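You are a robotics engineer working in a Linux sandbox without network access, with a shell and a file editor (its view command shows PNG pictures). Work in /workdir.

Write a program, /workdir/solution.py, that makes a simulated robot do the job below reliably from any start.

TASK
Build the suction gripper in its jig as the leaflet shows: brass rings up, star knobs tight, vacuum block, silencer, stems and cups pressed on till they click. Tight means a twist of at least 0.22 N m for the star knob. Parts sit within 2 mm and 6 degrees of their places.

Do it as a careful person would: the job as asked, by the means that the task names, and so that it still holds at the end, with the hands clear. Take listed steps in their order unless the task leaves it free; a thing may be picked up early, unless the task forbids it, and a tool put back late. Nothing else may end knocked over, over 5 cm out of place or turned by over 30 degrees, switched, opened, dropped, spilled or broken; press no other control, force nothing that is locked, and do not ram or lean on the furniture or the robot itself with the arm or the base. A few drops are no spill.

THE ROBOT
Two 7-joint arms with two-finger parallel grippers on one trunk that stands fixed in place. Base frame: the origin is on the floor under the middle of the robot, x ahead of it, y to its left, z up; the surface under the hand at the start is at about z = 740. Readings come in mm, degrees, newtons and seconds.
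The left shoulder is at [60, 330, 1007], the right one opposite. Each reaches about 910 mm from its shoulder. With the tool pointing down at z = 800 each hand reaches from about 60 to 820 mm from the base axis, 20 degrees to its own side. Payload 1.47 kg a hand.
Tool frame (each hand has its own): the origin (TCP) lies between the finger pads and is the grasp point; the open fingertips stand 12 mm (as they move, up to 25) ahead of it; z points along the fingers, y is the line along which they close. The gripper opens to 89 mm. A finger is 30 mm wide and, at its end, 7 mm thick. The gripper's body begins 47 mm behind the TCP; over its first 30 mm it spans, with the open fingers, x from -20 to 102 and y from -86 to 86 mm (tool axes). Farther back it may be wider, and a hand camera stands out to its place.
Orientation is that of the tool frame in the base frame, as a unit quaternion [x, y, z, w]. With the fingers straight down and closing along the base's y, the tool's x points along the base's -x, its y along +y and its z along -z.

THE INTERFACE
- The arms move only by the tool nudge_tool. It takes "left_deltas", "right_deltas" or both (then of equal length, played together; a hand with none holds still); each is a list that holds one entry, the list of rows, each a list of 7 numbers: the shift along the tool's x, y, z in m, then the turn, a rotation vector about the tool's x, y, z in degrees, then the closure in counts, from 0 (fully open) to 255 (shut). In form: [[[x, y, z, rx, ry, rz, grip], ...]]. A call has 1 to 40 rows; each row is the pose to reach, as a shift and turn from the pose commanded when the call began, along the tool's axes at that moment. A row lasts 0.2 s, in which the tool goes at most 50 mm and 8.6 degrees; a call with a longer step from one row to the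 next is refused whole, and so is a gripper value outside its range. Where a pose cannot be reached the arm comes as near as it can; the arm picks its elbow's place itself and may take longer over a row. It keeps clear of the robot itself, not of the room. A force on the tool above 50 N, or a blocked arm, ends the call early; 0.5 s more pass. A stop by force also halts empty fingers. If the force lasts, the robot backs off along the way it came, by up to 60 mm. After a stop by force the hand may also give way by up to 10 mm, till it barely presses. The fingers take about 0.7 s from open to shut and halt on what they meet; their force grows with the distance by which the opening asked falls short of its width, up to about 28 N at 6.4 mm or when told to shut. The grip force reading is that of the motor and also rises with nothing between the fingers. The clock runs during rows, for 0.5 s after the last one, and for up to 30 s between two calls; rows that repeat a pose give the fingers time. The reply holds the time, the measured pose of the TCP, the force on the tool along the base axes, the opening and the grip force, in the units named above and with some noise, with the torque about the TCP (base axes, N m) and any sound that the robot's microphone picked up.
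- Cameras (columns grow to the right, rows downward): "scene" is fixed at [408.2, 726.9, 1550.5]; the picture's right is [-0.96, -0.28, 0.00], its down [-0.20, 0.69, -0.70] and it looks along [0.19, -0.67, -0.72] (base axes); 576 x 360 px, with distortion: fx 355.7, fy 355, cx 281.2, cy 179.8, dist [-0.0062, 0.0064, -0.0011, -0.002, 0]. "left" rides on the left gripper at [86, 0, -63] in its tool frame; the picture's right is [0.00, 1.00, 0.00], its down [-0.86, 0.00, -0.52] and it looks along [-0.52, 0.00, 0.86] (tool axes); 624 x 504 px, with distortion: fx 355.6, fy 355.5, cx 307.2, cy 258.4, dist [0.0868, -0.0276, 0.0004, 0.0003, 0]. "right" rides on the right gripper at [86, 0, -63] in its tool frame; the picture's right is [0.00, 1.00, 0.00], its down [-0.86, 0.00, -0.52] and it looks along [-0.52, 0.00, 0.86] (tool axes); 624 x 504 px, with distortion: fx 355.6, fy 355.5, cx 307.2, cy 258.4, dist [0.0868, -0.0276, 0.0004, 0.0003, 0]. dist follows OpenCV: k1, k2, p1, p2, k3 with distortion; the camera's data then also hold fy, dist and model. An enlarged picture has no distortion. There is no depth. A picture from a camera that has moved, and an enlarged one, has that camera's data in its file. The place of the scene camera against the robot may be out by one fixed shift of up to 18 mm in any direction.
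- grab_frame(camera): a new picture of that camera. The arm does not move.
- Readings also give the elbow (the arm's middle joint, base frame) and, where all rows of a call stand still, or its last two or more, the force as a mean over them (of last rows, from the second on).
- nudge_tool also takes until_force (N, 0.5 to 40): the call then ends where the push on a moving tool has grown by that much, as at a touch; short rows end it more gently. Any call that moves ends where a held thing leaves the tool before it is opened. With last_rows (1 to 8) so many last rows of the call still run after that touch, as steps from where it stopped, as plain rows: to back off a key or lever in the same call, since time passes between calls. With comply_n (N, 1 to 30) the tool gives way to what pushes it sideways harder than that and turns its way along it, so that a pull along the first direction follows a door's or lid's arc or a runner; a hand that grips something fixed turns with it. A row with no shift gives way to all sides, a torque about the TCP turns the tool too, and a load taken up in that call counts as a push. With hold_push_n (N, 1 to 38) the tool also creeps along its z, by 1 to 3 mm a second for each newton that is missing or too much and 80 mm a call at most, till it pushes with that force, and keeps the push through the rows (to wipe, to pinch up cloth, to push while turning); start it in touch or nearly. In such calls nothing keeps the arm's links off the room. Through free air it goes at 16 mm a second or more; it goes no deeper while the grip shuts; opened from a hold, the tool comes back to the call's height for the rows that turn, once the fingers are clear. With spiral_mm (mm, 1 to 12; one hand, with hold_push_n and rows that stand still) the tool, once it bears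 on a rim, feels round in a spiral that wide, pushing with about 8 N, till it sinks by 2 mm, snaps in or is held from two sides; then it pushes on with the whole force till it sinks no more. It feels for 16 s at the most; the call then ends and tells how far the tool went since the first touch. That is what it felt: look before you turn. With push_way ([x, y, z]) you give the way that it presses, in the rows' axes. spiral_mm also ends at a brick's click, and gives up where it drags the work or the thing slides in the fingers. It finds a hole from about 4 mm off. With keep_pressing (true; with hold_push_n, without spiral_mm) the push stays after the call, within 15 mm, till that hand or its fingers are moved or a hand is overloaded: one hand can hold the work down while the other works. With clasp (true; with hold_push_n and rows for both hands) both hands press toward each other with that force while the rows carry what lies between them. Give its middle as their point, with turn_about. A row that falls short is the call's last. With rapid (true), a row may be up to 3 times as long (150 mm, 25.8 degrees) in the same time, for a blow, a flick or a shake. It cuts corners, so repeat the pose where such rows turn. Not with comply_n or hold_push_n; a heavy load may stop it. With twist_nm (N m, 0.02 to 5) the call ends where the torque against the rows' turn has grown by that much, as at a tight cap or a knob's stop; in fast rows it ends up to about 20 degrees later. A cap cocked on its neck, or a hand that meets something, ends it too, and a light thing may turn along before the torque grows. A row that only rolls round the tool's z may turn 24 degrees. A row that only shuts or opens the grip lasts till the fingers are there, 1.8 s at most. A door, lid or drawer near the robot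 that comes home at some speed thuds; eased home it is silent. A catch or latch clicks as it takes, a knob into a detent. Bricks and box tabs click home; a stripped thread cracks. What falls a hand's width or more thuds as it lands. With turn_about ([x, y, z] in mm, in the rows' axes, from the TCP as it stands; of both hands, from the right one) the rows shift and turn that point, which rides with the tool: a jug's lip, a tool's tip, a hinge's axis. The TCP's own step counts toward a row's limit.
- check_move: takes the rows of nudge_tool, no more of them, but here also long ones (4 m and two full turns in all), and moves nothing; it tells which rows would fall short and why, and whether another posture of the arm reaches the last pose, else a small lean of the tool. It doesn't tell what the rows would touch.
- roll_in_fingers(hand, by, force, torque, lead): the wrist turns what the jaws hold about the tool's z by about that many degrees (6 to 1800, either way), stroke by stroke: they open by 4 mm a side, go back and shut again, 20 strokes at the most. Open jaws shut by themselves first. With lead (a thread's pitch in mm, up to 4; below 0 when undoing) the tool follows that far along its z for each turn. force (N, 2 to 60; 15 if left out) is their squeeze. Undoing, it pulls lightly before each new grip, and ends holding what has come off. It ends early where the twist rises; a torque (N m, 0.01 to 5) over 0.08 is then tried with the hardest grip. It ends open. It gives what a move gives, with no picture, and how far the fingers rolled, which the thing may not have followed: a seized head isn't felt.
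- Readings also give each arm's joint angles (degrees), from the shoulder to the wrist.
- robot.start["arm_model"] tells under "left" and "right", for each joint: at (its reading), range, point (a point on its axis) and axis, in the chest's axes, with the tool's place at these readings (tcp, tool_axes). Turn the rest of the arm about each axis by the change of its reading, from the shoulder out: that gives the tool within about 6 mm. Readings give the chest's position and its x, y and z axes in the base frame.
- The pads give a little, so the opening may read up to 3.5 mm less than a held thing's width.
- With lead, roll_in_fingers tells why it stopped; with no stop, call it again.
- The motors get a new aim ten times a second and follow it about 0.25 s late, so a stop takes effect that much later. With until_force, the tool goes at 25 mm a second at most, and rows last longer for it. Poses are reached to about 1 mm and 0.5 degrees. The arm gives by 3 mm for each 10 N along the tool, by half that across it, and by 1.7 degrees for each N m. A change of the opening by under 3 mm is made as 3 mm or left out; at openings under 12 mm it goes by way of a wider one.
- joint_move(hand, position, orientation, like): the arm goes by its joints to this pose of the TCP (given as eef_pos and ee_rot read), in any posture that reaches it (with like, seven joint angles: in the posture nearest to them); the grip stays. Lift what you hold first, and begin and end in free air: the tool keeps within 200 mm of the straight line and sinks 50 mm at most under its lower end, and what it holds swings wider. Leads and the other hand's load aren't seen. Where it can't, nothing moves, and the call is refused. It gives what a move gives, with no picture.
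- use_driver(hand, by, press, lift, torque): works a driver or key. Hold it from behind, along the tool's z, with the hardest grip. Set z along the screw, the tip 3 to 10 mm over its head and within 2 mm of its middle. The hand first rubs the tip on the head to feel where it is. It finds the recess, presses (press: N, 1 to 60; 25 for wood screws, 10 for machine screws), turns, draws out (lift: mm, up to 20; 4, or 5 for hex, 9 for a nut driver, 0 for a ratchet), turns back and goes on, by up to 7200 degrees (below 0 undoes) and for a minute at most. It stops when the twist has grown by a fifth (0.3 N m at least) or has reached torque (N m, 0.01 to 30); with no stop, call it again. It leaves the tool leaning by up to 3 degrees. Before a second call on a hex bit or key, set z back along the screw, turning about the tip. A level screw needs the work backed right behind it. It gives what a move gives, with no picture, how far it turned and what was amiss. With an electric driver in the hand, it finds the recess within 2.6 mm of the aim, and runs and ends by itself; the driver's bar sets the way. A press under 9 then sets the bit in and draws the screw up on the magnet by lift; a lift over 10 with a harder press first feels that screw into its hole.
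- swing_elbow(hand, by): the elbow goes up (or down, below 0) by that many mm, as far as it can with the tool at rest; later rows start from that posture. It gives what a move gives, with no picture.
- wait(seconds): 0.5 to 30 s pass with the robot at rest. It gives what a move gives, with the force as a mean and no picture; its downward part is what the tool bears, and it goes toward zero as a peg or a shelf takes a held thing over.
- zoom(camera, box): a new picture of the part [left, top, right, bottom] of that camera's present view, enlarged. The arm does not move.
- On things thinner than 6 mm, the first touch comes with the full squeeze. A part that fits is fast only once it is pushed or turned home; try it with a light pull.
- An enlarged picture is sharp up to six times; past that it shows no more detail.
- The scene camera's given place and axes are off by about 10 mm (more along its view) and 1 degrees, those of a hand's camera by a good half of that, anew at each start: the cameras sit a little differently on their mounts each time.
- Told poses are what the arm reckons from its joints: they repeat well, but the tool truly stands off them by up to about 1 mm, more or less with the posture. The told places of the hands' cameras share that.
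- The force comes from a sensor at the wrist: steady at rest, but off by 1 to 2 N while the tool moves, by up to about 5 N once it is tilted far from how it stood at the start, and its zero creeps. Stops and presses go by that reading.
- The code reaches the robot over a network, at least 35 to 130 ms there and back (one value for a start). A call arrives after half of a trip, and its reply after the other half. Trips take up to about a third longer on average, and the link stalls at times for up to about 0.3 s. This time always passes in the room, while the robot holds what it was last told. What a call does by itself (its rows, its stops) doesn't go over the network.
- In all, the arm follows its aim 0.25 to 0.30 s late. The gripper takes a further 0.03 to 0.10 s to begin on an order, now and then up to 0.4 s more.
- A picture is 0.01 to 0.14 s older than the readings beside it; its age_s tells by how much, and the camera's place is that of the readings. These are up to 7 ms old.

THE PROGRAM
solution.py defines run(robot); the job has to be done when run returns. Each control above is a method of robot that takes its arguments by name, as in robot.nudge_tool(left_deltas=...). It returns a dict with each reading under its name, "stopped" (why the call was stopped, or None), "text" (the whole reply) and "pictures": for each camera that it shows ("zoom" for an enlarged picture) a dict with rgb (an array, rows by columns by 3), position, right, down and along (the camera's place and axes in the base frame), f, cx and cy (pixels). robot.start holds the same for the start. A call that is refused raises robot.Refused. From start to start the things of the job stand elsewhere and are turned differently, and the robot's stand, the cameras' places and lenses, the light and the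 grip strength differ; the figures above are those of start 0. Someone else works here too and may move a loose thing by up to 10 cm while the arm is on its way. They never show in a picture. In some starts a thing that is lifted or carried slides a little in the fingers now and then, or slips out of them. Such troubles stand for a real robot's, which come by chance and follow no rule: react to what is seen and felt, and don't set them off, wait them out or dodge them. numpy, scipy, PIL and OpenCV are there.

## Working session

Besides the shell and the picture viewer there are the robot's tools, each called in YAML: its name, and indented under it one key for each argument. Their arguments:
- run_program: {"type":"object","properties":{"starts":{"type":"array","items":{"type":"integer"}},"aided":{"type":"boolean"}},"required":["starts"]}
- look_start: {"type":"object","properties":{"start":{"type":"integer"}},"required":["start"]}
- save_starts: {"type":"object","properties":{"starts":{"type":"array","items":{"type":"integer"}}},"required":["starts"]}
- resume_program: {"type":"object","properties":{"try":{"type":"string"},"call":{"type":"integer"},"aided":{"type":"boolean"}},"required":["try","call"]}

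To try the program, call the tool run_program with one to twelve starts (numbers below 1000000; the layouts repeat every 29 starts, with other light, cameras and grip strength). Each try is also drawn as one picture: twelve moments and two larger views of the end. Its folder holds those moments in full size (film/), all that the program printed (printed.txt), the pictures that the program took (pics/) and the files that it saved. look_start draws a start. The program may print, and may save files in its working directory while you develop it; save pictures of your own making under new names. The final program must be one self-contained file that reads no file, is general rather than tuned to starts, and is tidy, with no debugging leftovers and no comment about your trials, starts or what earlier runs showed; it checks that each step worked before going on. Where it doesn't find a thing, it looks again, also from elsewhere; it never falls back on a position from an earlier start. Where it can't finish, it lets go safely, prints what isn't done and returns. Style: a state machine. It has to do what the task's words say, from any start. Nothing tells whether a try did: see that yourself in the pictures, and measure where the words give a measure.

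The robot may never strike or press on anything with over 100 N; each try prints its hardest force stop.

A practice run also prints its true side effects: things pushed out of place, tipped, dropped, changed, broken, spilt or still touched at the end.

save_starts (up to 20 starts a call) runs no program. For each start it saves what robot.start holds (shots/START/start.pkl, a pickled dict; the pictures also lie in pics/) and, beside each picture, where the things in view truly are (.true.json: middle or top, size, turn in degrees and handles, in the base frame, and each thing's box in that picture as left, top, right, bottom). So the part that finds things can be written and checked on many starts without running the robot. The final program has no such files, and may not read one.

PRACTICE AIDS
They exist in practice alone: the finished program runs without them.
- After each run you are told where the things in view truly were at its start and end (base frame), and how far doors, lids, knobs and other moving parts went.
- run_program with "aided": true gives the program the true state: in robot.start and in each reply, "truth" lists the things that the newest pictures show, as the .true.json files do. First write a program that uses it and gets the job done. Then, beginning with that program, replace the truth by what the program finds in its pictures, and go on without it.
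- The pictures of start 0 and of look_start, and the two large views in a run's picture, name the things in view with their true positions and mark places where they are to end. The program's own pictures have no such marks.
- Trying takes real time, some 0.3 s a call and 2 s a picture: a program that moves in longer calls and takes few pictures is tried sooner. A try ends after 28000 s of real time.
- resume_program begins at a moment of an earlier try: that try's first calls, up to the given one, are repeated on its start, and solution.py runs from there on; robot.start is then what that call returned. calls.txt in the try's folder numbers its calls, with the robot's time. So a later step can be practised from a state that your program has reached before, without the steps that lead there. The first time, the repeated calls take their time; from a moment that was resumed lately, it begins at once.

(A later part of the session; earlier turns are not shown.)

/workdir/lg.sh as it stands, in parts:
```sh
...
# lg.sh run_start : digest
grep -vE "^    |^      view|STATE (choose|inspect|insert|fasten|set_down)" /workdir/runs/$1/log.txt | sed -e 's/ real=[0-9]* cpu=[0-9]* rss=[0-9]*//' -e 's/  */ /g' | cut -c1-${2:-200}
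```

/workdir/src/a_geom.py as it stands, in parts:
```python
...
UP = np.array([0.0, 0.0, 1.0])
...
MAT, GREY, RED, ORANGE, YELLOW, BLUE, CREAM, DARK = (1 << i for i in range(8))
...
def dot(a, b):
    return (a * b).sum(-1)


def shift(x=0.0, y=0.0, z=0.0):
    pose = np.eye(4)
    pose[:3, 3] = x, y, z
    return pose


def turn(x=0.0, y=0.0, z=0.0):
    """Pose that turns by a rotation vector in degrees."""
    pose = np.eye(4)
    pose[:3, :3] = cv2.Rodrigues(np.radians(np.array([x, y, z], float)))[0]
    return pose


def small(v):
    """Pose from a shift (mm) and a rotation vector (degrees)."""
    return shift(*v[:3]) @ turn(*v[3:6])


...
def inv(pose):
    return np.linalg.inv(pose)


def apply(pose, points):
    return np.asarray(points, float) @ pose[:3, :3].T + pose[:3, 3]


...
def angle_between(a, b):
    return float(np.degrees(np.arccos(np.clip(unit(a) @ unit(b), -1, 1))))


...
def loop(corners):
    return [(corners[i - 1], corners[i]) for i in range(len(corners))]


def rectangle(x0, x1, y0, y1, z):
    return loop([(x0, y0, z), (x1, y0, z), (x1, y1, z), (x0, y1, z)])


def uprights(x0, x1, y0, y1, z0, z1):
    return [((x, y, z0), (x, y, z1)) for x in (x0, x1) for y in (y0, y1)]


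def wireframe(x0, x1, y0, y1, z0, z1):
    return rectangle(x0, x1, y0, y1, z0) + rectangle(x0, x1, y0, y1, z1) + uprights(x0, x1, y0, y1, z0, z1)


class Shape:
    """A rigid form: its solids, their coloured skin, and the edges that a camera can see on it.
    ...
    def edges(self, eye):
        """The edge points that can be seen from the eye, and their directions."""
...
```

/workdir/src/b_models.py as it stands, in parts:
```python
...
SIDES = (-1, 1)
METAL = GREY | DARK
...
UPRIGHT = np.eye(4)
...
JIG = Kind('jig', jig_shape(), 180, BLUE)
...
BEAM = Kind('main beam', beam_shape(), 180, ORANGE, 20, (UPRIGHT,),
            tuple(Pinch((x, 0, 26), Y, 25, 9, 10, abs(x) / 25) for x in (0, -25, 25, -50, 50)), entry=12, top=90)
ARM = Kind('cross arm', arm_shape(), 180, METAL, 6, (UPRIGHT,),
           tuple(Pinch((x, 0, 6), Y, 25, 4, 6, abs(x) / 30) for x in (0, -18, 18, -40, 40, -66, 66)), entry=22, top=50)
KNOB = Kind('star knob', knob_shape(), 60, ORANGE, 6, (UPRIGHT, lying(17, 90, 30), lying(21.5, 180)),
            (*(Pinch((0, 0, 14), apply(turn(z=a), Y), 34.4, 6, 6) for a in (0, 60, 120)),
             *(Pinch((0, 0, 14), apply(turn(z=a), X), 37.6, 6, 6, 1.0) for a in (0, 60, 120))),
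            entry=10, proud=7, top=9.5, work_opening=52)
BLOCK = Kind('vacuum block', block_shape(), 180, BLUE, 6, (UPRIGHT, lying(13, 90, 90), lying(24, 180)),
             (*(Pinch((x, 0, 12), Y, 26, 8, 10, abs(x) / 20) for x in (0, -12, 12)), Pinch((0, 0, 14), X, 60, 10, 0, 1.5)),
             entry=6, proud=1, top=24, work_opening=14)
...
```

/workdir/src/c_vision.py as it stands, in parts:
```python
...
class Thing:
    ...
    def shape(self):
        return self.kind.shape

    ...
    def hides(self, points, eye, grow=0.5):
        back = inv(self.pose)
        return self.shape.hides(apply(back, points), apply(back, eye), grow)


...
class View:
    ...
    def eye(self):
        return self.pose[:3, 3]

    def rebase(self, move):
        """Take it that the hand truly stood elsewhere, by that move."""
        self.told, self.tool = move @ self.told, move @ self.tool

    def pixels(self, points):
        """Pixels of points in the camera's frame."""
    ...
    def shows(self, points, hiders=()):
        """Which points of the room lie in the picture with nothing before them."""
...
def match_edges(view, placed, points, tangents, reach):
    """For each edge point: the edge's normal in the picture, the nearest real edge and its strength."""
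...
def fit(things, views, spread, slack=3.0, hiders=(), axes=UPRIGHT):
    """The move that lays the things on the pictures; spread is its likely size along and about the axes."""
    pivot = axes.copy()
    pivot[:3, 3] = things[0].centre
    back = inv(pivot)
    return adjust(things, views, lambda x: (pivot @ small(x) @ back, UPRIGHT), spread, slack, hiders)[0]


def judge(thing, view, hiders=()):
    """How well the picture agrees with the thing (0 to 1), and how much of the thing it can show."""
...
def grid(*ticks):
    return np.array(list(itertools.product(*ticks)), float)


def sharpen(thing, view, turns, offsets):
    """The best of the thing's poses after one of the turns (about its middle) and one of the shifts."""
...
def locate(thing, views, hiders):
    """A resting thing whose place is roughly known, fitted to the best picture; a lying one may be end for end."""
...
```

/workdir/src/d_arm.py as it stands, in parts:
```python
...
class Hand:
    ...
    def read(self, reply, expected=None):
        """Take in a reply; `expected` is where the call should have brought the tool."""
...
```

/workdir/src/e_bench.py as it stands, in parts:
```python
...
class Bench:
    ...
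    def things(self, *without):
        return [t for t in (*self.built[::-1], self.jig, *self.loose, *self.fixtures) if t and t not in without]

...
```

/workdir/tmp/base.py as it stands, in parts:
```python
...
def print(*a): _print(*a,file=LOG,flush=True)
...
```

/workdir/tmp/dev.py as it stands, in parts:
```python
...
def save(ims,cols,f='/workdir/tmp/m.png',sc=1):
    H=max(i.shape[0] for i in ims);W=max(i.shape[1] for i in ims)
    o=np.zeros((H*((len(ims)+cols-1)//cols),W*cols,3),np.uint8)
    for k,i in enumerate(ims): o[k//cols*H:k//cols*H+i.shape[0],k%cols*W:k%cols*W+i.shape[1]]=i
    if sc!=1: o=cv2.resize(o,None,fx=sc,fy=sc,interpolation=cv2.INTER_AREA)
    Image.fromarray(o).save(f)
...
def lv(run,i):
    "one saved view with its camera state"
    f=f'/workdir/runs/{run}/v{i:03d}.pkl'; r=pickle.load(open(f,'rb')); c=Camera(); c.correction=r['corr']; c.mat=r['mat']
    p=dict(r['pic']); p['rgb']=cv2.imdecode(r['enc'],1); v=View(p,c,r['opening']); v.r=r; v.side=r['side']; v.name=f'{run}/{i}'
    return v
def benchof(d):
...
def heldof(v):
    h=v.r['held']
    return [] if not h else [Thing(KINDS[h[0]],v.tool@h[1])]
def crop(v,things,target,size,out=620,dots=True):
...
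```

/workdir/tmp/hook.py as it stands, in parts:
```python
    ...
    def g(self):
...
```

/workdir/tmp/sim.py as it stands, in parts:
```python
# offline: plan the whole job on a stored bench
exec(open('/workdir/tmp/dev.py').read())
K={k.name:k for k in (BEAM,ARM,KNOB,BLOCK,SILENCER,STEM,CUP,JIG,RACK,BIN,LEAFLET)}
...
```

```bash
cd /workdir && for s in 4 2; do awk '/HELD star knob/{p=9} p>0{print; p--}' runs/018_start$s/log.txt | sed -e 's/ real=[0-9]* cpu=[0-9]* rss=[0-9]*//' -e 's/  */ /g' -e 's/ J \[[^]]*\]//' | grep -v ' view ' | cut -c1-200 | head -18; done
```

```text
 HELD star knob shift [-2.1 -0.1 0.9] turn [-0.2 -0.2 -0.7] q 0.90 truth d [-1. -2.6 1.2] tilt 0
 DRIFT [0.52, 0.13, 0.05, -0.42, -0.1, -0.04] q 0.74 beam [ 0.2 0.3 0.2 0.2 -0.1 -0.6]
 686.5 #410 l insert [ 470.2 -186.2 848.6] err [ 0.4 0.3 -0. ] F [-0.7 0.2 -0.8] op 38.1 
 688.0 #411 l insert [ 470.1 -186.6 844. ] err [ 0.3 -0.1 2.4] F [-1.1 0.8 2.3] op 38.1 
 689.2 #412 l bear_down [ 470.2 -186.8 844. ] err [ 0.3 -0.4 3. ] F [ 0.3 -0.3 3.1] op 38.1 
 690.5 #413 l bear_down [ 470.3 -186.8 844. ] err [-0. 0.1 1.2] F [-1.3 0.7 4.6] op 38.1 
 691.7 #414 l bear_down [ 470.3 -186.8 844. ] err [ 0.1 -0. 2.1] F [-1. 1.5 7.1] op 38.1 
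 692.9 #415 l bear_down [ 470.3 -186.9 844. ] err [ 0.1 -0.3 2.8] F [-1.4 2.2 8.5] op 38.1 
 694.6 #416 l move_fingers [ 470.3 -186.8 844.1] err [0. 0.1 0.1] F [-0.7 0.2 -0.5] op 50.0 
 HELD star knob shift [-1.8 0.5 0.7] turn [ 0.5 -0. -0.3] q 0.94 truth d [-0.6 -2.8 0.8] tilt 1
 DRIFT [-0.24, 0.0, 0.88, -0.29, -0.23, 0.17] q 0.81 beam [ 0.1 0.3 0.2 0.1 -0.2 -0.7]
 731.7 #441 r insert [ 469.9 -193.2 848.6] err [-0.1 -0.3 -0. ] F [-0.7 -0.3 -0.8] op 38.1 
 733.2 #442 r insert [ 470.2 -193.1 843.9] err [ 0.2 -0.2 2.3] F [-0.7 -0.5 0. ] op 38.1 stopped in row 4 (right hand): TOUCH
 734.5 #443 r bear_down [ 470.4 -193.1 843.8] err [0.2 0. 1.1] F [-0.6 -0.8 1.9] op 38.1 
 735.7 #444 r bear_down [ 470.5 -193. 843.8] err [0.2 0.2 2. ] F [-1.9 -1.2 4.2] op 38.1 
 737.0 #445 r bear_down [ 470.8 -193. 843.9] err [0.6 0.2 2.8] F [-2.3 -1.5 6.2] op 38.1 
 738.2 #446 r bear_down [ 470.9 -192.9 843.9] err [0.3 0.2 1.2] F [-2.6 -2. 9.4] op 38.1 
 739.9 #447 r move_fingers [ 470.7 -192.9 843.9] err [0. 0.2 0.9] F [-0.8 -0.4 -0.7] op 50.0 heard: thud
 HELD star knob shift [-0.7 0.3 0. ] turn [-0.3 0.1 0.1] q 0.96 truth d [ 1.5 -1.3 1. ] tilt 0
 DRIFT [-0.11, 0.13, 0.72, 0.03, 0.06, 0.08] q 0.94 beam [ 0.2 -0.1 0.7 0.3 -0.2 -0. ]
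 560.1 #357 l insert [ 469.1 -135.2 848.3] err [-0.2 0.1 0.3] F [-0.1 1. -0.6] op 38.0 
 561.5 #358 l insert [ 469.1 -134.8 841. ] err [-0.2 0.5 0. ] F [-1. 3. 1.3] op 38.0 
 562.8 #359 l move_fingers [ 469.1 -134.7 841. ] err [-0.2 0.4 0. ] F [-0.4 1.3 -0.3] op 50.0 
 564.2 #360 l let_go [ 469.1 -135.1 896.3] err [-0.1 -0.1 0.3] F [-0.3 1.1 -0.1] op 50.0 
STATE inspect t=564.2 call 360 
 566.0 #361 l drive [ 469.3 -134.2 882.3] err [ 0.2 0.5 -0.2] F [-0.1 0.9 -0.2] op 50.0 
 567.0 #362 l move_fingers [ 469.4 -134.2 882.3] err [ 0.3 0.4 -0.2] F [-0.2 0.9 -0.4] op 52.8 
 HELD star knob shift [-0.4 0.2 0.7] turn [-0.2 0.3 -0.2] q 0.96 truth d [ 1.6 -1.4 0.6] tilt 0
 DRIFT [-0.27, -0.49, 1.0, -0.48, -0.73, -0.03] q 0.95 beam [ 0.9 0. 0.8 0.2 -0.2 -0. ]
 881.8 #474 l insert [467.3 34.7 847.6] err [-0.6 -0.4 -0.2] F [-0.2 1.4 0.2] op 38.0 
 883.3 #475 l insert [468.1 35.1 842.1] err [ 0.2 -0. 1.3] F [-0.5 2.2 2.5] op 38.0 
 884.5 #476 l move_fingers [468. 35.2 840.8] err [ 0. 0.1 -0.4] F [-0.5 1.3 0.3] op 50.0 
 885.9 #477 l let_go [468. 35.3 896.1] err [0. 0.2 0. ] F [-0.3 1.7 0.2] op 50.0 
STATE inspect t=885.9 call 477 
 888.2 #478 l drive [469.4 35. 882.8] err [ 0.1 -0.3 0.3] F [-0.6 1.7 0.4] op 50.0 
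 889.2 #479 l move_fingers [469.3 34.9 882.8] err [ 0. -0.3 0.2] F [-0.2 1.5 0.6] op 52.8 
```

```bash
cd /workdir && awk '/HELD silencer/{p=1} p' runs/018_start1/log.txt | sed -e 's/ real=[0-9]* cpu=[0-9]* rss=[0-9]*//' -e 's/  */ /g' -e 's/ J \[[^]]*\]//' | grep -v ' view ' | head -52 | cut -c1-420; grep -h -i spiral runs/0*/printed.txt runs/0*/log.txt | cut -c1-400 | head
```

```text
 HELD silencer shift [ 0.8 0.2 -0.9] turn [ 0. 0.4 -0.3] q 0.93 truth d [-0.7 1.8 -1.7] tilt 0
 DRIFT [1.83, -1.64, 1.76, -0.53, 0.36, 0.12] q 0.47 beam [0.1 0.4 0.8 0.2 0.2 0. ]
 1143.3 #531 l insert [455.6 48.7 863.7] err [ 0.6 -0.4 -0.3] F [-0.6 -0.5 -0.9] op 15.5 
 HELD silencer shift [ 0.2 -0. -0.2] turn [-0. 0.4 -0. ] q 0.94 truth d [-0.3 1. -2.6] tilt 0
 DRIFT [1.09, -1.45, 1.6, -0.84, 0.41, 0.17] q 0.50 beam [0. 0.5 0.9 0.2 0.2 0. ]
 1145.5 #534 l insert [454.3 49.2 844.5] err [-0.6 -0.2 -0.1] F [-0.5 -0.4 -0.7] op 15.5 
 1146.9 #535 l insert [454.3 49. 841.3] err [-0.6 -0.4 9.2] F [-0.2 -0.4 -0.4] op 15.5 stopped in row 4 (left hand): TOUCH
 1148.2 #536 l bear_down [454.5 49. 841.4] err [0.2 0. 1.3] F [-0.8 0.4 2.4] op 15.5 
 1149.5 #537 l bear_down [454.6 49.1 841.5] err [0.3 0. 2.3] F [-2.8 1.1 5.3] op 15.5 
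 1150.8 #538 l bear_down [454.5 49. 841.4] err [ 0.4 -0.3 2.8] F [-2.2 2. 7. ] op 15.5 
 1152.1 #539 l bear_down [454.4 49.1 841.3] err [ 0.1 -0.2 1.1] F [-1.7 0.9 8.4] op 15.5 
 1153.2 #540 l insert [454.1 50.2 845.1] err [-0.2 1. -3.4] F [-0.1 -0.5 -0.6] op 15.5 
 1154.4 #541 l insert [454.9 49.2 863.1] err [-0. -0.2 -0.5] F [-0.8 -0.1 -0.4] op 15.5 
 HELD silencer shift [ 0.1 -0. -0.1] turn [ 0. -0.1 0. ] q 0.95 truth d [-0.6 1.5 -2.2] tilt 1
 DRIFT [1.44, -1.49, 1.87, -0.83, 0.33, 0.07] q 0.45 beam [-0. 0.6 0.9 0.2 0.3 0. ]
 1156.7 #544 l insert [455.3 49. 844.7] err [ 0.2 -0.2 -0. ] F [-0.2 -0.3 -0.3] op 15.5 
 1158.1 #545 l insert [454.8 48.7 841.7] err [-0.3 -0.5 9.5] F [-0.1 -0.1 -0.6] op 15.5 stopped in row 4 (left hand): TOUCH
 1159.4 #546 l bear_down [454.9 48.7 841.8] err [ 0.1 -0. 1.3] F [-2.4 0.5 2.1] op 15.5 
 1160.7 #547 l bear_down [454.9 48.7 841.7] err [ 0.3 -0.1 2.1] F [-1.9 1. 4.4] op 15.5 
 1161.9 #548 l bear_down [454.8 48.6 841.7] err [ 0.4 -0.3 2.8] F [-2.6 1.6 6.7] op 15.5 
 1163.2 #549 l bear_down [454.7 48.7 841.5] err [ 0.2 -0.1 1. ] F [-2.9 0.8 10.7] op 15.5 
 1166.0 #550 l insert [453.7 49.5 834.3] err [-0.9 0.7 -6.4] F [-1.1 -0.1 1.5] op 15.5 the left tool went since the first touch: [-1.1, 0.7, -7.2] stopped in row 2 (left hand): it sank and bears again, or is held from two sides; the commanded pose is now the measured one
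 1167.3 #551 l move_fingers [453.7 49.5 834.3] err [0. 0. 0.] F [-0.2 -0.3 -0.5] op 28.4 
 1168.8 #552 l let_go [454. 49.3 888.6] err [ 0.3 -0.2 -0.7] F [-0.6 -0.2 -0.8] op 28.4 
STATE inspect t=1168.8 call 552 
 1172.7 #553 l drive [ 453.2 48. 1165. ] err [-0.6 -0.5 -0.6] F [-0.5 -0.2 -0.6] op 28.4 
 1176.8 #554 l drive [ 469.8 49.2 1187.8] err [ 0. -0.9 -0.3] F [-0.3 0.1 -0.4] op 28.4 
 1179.3 #555 l drive [470.6 49.2 910.7] err [-0.2 -0.1 0.7] F [-0.1 0.1 -0.1] op 28.4 
 1180.6 #556 l move_fingers [470.5 49.2 910.8] err [-0.3 -0.1 0.6] F [-0.2 0.1 -0.3] op 0.0 
 DRIFT [0.06, -0.04, -1.22, 0.37, 0.31, 0.21] q 0.70 beam [ 0.2 0.5 0.9 0.2 0.3 -0. ]
 SEATED q 0.82 truth d [ 0.4 0.4 -1.8] tilt 0
 MISFIT silencer [0.4 3.8 0.2 0. ]
STATE fasten t=1180.6 call 558 
 1183.1 #559 l press [471.6 49. 874.2] err [ 0.5 -0. 0.1] F [-0.2 0.1 -0.5] op 0.0 
 1184.8 #560 l press [471.6 48.6 868.7] err [ 0.5 -0.4 4.6] F [-0.4 -0.1 -0.1] op 0.0 stopped in row 5 (left hand): TOUCH
 1186.1 #561 l bear_down [471.7 48.5 868.6] err [ 0.1 -0.1 1.1] F [-0.6 0.1 1.7] op 0.0 
 1187.4 #562 l bear_down [471.6 48.8 868.5] err [0. 0.2 1.9] F [-0.5 -0.5 3. ] op 0.0 
 1188.6 #563 l bear_down [472.1 48.3 868.5] err [ 0.6 -0.2 2.6] F [-2. 1.1 6.7] op 0.0 
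 1189.9 #564 l bear_down [471.8 48.3 868.4] err [-0.1 -0.1 1.1] F [-1.5 1.3 7.8] op 0.0 
 1191.2 #565 l bear_down [472.1 48.1 868.4] err [ 0.4 -0.4 2. ] F [-2.2 1.6 9.8] op 0.0 
 1192.5 #566 l bear_down [471.9 48.5 868.3] err [ 0.3 -0.1 2.6] F [-1.9 1.3 10.9] op 0.0 
 1193.8 #567 l bear_down [471.6 48.4 867.7] err [-0.1 -0.2 0.6] F [-3.4 2.5 12.7] op 0.0 heard: snap
 1195.0 #568 l press [470.3 49.9 872.4] err [-1.4 1.3 -6.8] F [-0.3 0. -0.4] op 0.0 
 1196.3 #569 l fasten [471.7 48.6 911.2] err [ 0.6 -0.4 0.1] F [-0.5 0. -0.8] op 0.0 
STATE inspect t=1196.3 call 569 
 1197.5 #570 l move_fingers [471.7 48.8 910.8] err [ 0.4 -0.1 -0.3] F [-0.4 0.2 -0.9] op 0.0 
 DRIFT [-0.02, -0.07, -0.86, 0.42, 0.3, 0.13] q 0.72 beam [ 0.3 0.3 0.9 0.1 0.3 -0. ]
 SEATED q 0.79 truth d [-0.4 0.1 -2.5] tilt 0
 MISFIT silencer [0.8 2.5 0.2 0. ]
STATE fasten t=1197.5 call 572 
 1200.0 #573 l press [470.6 49. 872.8] err [-0.2 -0.1 -0.4] F [-0.6 0. -0.7] op 0.0 
 1201.5 #574 l press [471. 48.8 868.4] err [ 0.2 -0.3 5.2] F [-0.7 0.1 -0.1] op 0.0 stopped in row 4 (left hand): TOUCH
```

```bash
cd /workdir && cat > tmp/shapefit.py <<'E'
exec(open('/workdir/tmp/dev.py').read())
def all_edges(shape,eye):
    st=shape.see_through; shape.see_through=True; r=shape.edges(eye); shape.see_through=st; return r
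def shapefit(build,p0,data,rounds=6,prior=1.0):
    """data: list of (view, pose, spread(6, in axes), axes, hiders)"""
    p=np.array(p0,float); X=[np.zeros(6) for _ in data]
    for it in range(rounds):
        S=build(*p); D=[]
        for k in range(len(p)):
            for eps in (0.01,-0.01):
                q=p.copy(); q[k]+=eps; s=build(*q)
                if len(s.points)==len(S.points): break
            D.append((s,eps))
        n=len(p); H=np.zeros((n+6*len(data),)*2); g=np.zeros(len(H)); used=[]
        for i,(v,pose,spread,axes,hid) in enumerate(data):
            piv=axes.copy(); piv[:3,3]=apply(pose,S.centre)
            P=lambda x:piv@small(x)@inv(piv)@pose
            T=P(X[i]); eye=apply(inv(T),v.eye); pts,tan=all_edges(S,eye)
            nb=sum(len(b[0]) for b in S.bores)*bool(eye[2]>np.hypot(*eye[:2]))
            vis=~S.hides(pts,eye); vis[len(vis)-nb:]|=True
            vis&=v.shows(apply(T,pts),hid); M=inv(v.pose)@T; mm=v.focal[0]/np.linalg.norm(apply(M,S.centre))
            reach=max(1.2,mm*(1.2,0.9,0.6,0.45,0.35,0.3,0.3,0.3)[min(it,7)])
            sl=slice(n+6*i,n+6*i+6); H[sl,sl]+=np.diag(np.array(spread,float)**-2.); g[sl]+=X[i]/np.array(spread,float)**2
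            if vis.sum()<8: continue
            nr,tg,off,w=match_edges(v,M,pts[vis],tan[vis],reach)
            e=lambda M,q:dot(v.pixels(apply(M,q))-tg,nr)/mm
            r=e(M,pts[vis]); J=np.zeros((len(r),n+6))
            for k,(s,eps) in enumerate(D):
                q=all_edges(s,eye)[0]
                if len(q)==len(pts): J[:,k]=(e(M,q[vis])-r)/eps
            for k in range(6): J[:,n+k]=(e(inv(v.pose)@P(X[i]+1e-3*np.eye(6)[k]),pts[vis])-r)/1e-3
            W=w**2*0.25/((reach/mm/2.5)**2+r**2); ix=np.r_[:n,n+6*i:n+6*i+6]
            H[np.ix_(ix,ix)]+=J.T@(J*W[:,None]); g[ix]+=J.T@(W*r); used.append(np.mean((abs(r)<0.3)*(w>0)))
        H[:n,:n]+=np.eye(n)/prior**2; g[:n]+=(p-p0)/prior**2
        d=-np.linalg.solve(H,g); p+=d[:n]
        for i in range(len(data)): X[i]=X[i]+d[n+6*i:n+6*i+6]
    print('params',p,'+-',np.sqrt(np.diag(np.linalg.inv(H))[:n]),'inliers',np.mean(used).round(2))
    return p,X
REST=(2,2,0.3,0.05,0.05,3)
def near(v,kind,B=None):
    B=B or benchof(v.r['bench']); mid=v.pose[:3,2]
    k=min((t for t in B.loose if t.kind is kind),key=lambda t:np.linalg.norm(v.pixels(apply(inv(v.pose),t.centre))-(312,252)))
    return locate(k,[v],B.things(k)),B.things(k)
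E
cat > tmp/a.py <<'E'
exec(open('/workdir/tmp/shapefit.py').read())
def build(mean,amp,z0,z1,hole,zh,hub):
    t = np.radians(np.arange(0, 360, 5)); r = mean + amp * np.cos(6 * t)
    lines = [line for z in (z0, z1) for line in loop(np.c_[r * np.cos(t), r * np.sin(t), z + 0 * t])]
    lobes = [(13.6 * np.cos(a), 13.6 * np.sin(a), z0, 5.2, z1, 5.2, ORANGE) for a in t[::12]]
    return Shape(cones=[(0, 0, 0, hub, z0, hub, ORANGE)],cores=[(0, 0, z0, 16, z1, 16, ORANGE), *lobes],lines=lines, rings=[(0, 0, zh, hole), (0, 0, 0, hole), (0, 0, 0, hub)],step=1.5)
p0=[17.6,1.4,8.5,21.5,4.3,21.7,9]
KNOB.shape=build(*p0)
data=[]
for run,ii in (('018_start1',(49,77,93,101,113,133,149)),('018_start2',(49,85,101,121,145,157)),('018_start4',(47,63,99,143))):
    for i in ii:
        v=lv(run,i); k,h=near(v,KNOB); data.append((v,k.pose,REST,UPRIGHT,h))
for run,i in (('018_start1',115),('018_start1',151),('018_start2',123),('018_start2',159),('018_start4',145),('018_start4',155)):
    v=lv(run,i); data.append((v,heldof(v)[0].pose,(.5,.3,.4,.3,.3,2),v.tool,[]))
v=lv('018_start4',167); best=None
for yaw in range(0,360,20):
  for sp in (0,20,40):
    t=Thing(KNOB,shift(439,-294,754)@turn(z=yaw)@turn(y=37)@turn(z=sp)@shift(z=-11))
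    t=sharpen(t,v,[UPRIGHT],grid(range(-3,4),range(-3,4),[0])); q=judge(t,v)[0]
    if best is None or q>best[0]: best=(q,t)
t=best[1]; t.pose=fit([t],[v],(2,2,1,8,8,8),3)@t.pose; print(judge(t,v),t.centre,angle_between(t.pose[:3,2],UP))
for i in (167,249,471): data.append((lv('018_start4',i),t.pose,(1,1,1,2,2,2),UPRIGHT,[]))
p,X=shapefit(build,p0,data)
print(np.array(X)[-9:])
KNOB.shape=build(*p); ims=[]
for j in (2,17,21,-1):
    v,pose,_,ax,_=data[j]; piv=ax.copy(); piv[:3,3]=apply(pose,KNOB.shape.centre); t=Thing(KNOB,piv@small(X[j])@inv(piv)@pose); ims.append(crop(v,[t],t.centre,52,500))
save(ims,2)
E
python3 tmp/a.py
```

```text
(0.9702544808387756, np.float64(1.0)) [ 438.65 -295.07  754.04] 35.596786899529356
params [17.79  1.32  8.43 21.4   4.34 21.5   8.93] +- [0.02 0.01 0.12 0.11 0.01 0.11 0.13] inliers 0.96
[[-0.34 -0.17 -0.36 -0.13  0.06  0.55]
 [ 0.15  0.24 -0.03 -0.12 -0.23 -0.08]
 [ 0.65  0.15 -0.63 -0.12 -0.22  0.18]
 [ 0.6   0.15 -0.03 -0.18 -0.25 -0.26]
 [-0.03 -0.07 -0.14 -0.14 -0.39 -1.01]
 [ 0.31  0.59 -0.36  0.28 -0.31 -0.36]
 [-0.19 -0.01 -0.16  0.05 -0.36 -0.01]
 [-0.23  0.06 -0.16  0.17 -0.44 -0.16]
 [ 1.41  0.93 -0.44 -0.17 -1.17 -0.1 ]]
```

View /workdir/tmp/m.png

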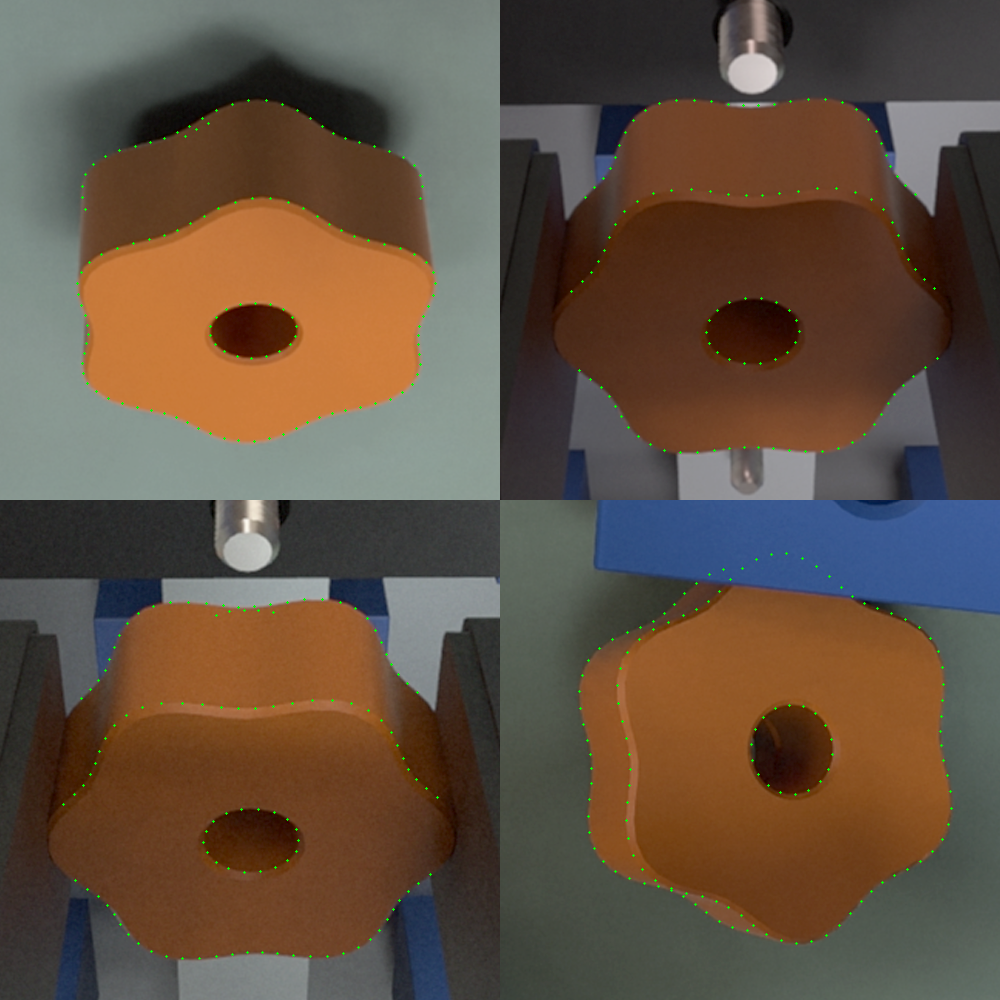

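```bash
cd /workdir && cat > tmp/a.py <<'E'
exec(open('/workdir/tmp/shapefit.py').read())
def jig(px,py,ox,oy,pz,ix,iy,c0,c1,cy,ly,cz,lz,s,sz):
    boxes = [(-px, px, -py, py, 0, 10, METAL), (-ix, ix, -iy, iy, 10, 14, BLUE)]
    lines = rectangle(-px, px, -py, py, 10) + wireframe(-ox, ox, -oy, oy, 10, pz) + rectangle(-ix, ix, -iy, iy, pz)
    for g in SIDES:
        y = 85 * g
        boxes += [(ix * g, ox * g, -oy, oy, 10, pz, BLUE), (-ix, ix, iy * g, oy * g, 10, pz, BLUE),(-s, s, y - s, y + s, 10, sz, BLUE)]
        lines += wireframe(-s, s, y - s, y + s, 10, sz)
        for x0, x1 in ((c0, c1), (-c0, -c1)):
            boxes.append((x0, x1, y - cy, y + cy, 10, cz, BLUE))
            lines += rectangle(x0, x1, y - cy, y + cy, 10) + uprights(x0, x1, y - cy, y + cy, 10, lz)
            lines += [((x, y - ly, cz), (x, y + ly, cz)) for x in (x0, x1)]
            for k in SIDES:
                boxes.append((x0, x1, y + ly * k, y + cy * k, cz, lz, BLUE))
                lines += [((x0, y + cy * k, lz), (x1, y + cy * k, lz)), ((x0, y + ly * k, cz), (x1, y + ly * k, cz))]
    return Shape(boxes, lines=lines, step=3.1,grain=30)
def beam(L,w,z0,z1,fx,fy,r1,h1,x2,r2,h2,t1):
    bar, foot = (-L, L, -w, w, z0, z1), (-fx, fx, -fy, fy, 0, z0)
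    pegs = [(x * s, r, z) for s in SIDES for x, r, z in ((85, r1, h1), (x2, r2, h2))]
    return Shape([(*bar, METAL), (*foot, ORANGE)], cones=[(x, 0, z1, r, z-1, r, METAL) for x, r, z in pegs],
                 lines=wireframe(*bar) + wireframe(*foot), rings=[(85*s, 0, h1, t1) for s in SIDES]+[(x2*s,0,h2-1,r2) for s in SIDES],step=1.9,grain=30)
def arm(L,w,h,xr,r0,r1,hr,rc):
    bar = (-L, L, -w, w, 0, h)
    rings = [(xr * s, 0, hr, r) for s in SIDES for r in (r0, r1)] + [(0, 0, h, rc)]
    return Shape([(*bar, METAL)], lines=wireframe(*bar), rings=rings, step=1.55,grain=30)
def block(L,w,h,r):
    body = (-L, L, -w, w, 0, h)
    return Shape([(*body, BLUE), (-30, 30, -4, 4, 10, 18, YELLOW)], lines=wireframe(*body), rings=[(0,0,h,r)], step=1.25,grain=30)
FREE=(1.5,1.5,1,.25,.25,.4)
D={JIG:[],BEAM:[],ARM:[],BLOCK:[]}
for run,ii in (('018_start1',(28,29,30,31,32,33,36,37,38,39,40,41,42,43,45,46,47,115,116,117,153,157,159,160,161,163)),('018_start2',(28,29,30,31,32,33,36,37,38,39,40,41,43,45,46,47,123,124,125,161,165,167,168,169,171)),('018_start4',(28,29,30,31,32,33,35,36,37,38,39,41,43,44,45,145,146,147,167,175))):
    for i in ii:
        v=lv(run,i); B=benchof(v.r['bench']); h=heldof(v)
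        if judge(B.jig,v,h)[1]>0.15:
            d=fit([B.jig,*B.built],[v],(1.5,1.5,1.5,.25,.25,.25),3.0,h+B.loose); v.rebase(inv(d)); h=heldof(v)
        for t in B.things()+h:
            if t.kind in D:
                hid=[o for o in B.things()+h if o is not t]
                if judge(t,v,hid)[1]>0.3 and np.linalg.norm(t.centre-v.eye)<330:
                    p=fit([t],[v],FREE,2.5,hid)@t.pose
                    if judge(Thing(t.kind,p),v,hid)[0]>0.6: D[t.kind].append((v,p,FREE,UPRIGHT,hid))
print({k.name:len(d) for k,d in D.items()})
for k,b,p0 in ((JIG,jig,[61,129,27,34,26,20,25.3,37,47,18.8,13.4,50,56,10,30]),(BEAM,beam,[115,12.5,16,36,24,17.7,3.9,58,15.2,2.9,42,3]),(ARM,arm,[85,12.5,12,70,7.3,11,12,5.3]),(BLOCK,block,[24,13,24,5.2])):
    print(k.name,p0); shapefit(b,p0,D[k],5)
E
time python3 tmp/a.py
```

```text
{'jig': 25, 'main beam': 47, 'cross arm': 47, 'vacuum block': 27}
jig [61, 129, 27, 34, 26, 20, 25.3, 37, 47, 18.8, 13.4, 50, 56, 10, 30]
params [ 60.75 128.99  26.86  33.89  26.08  19.64  24.84  37.15  46.89  18.78  13.25  49.72  56.17   9.83  29.96] +- [0.02 0.03 0.02 0.03 0.07 0.03 0.1  0.02 0.02 0.02 0.07 0.09 0.09 0.04 0.21] inliers 0.8
main beam [115, 12.5, 16, 36, 24, 17.7, 3.9, 58, 15.2, 2.9, 42, 3]
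params [114.67  12.63  15.41  35.69  24.43  17.88   3.85  57.88  15.01   2.91  42.12   2.99] +- [0.05 0.01 0.15 0.14 0.04 0.02 0.02 0.15 0.03 0.02 0.15 0.02] inliers 0.84
cross arm [85, 12.5, 12, 70, 7.3, 11, 12, 5.3]
params [85.27 12.48 11.33 70.31  7.34 11.04 11.69  5.29] +- [0.08 0.01 0.04 0.07 0.01 0.01 0.04 0.02] inliers 0.84
vacuum block [24, 13, 24, 5.2]
params [24.02 12.94 23.71  5.02] +- [0.03 0.02 0.05 0.03] inliers 0.84
real	0m43.250s
user	0m43.446s
sys	0m0.278s
```

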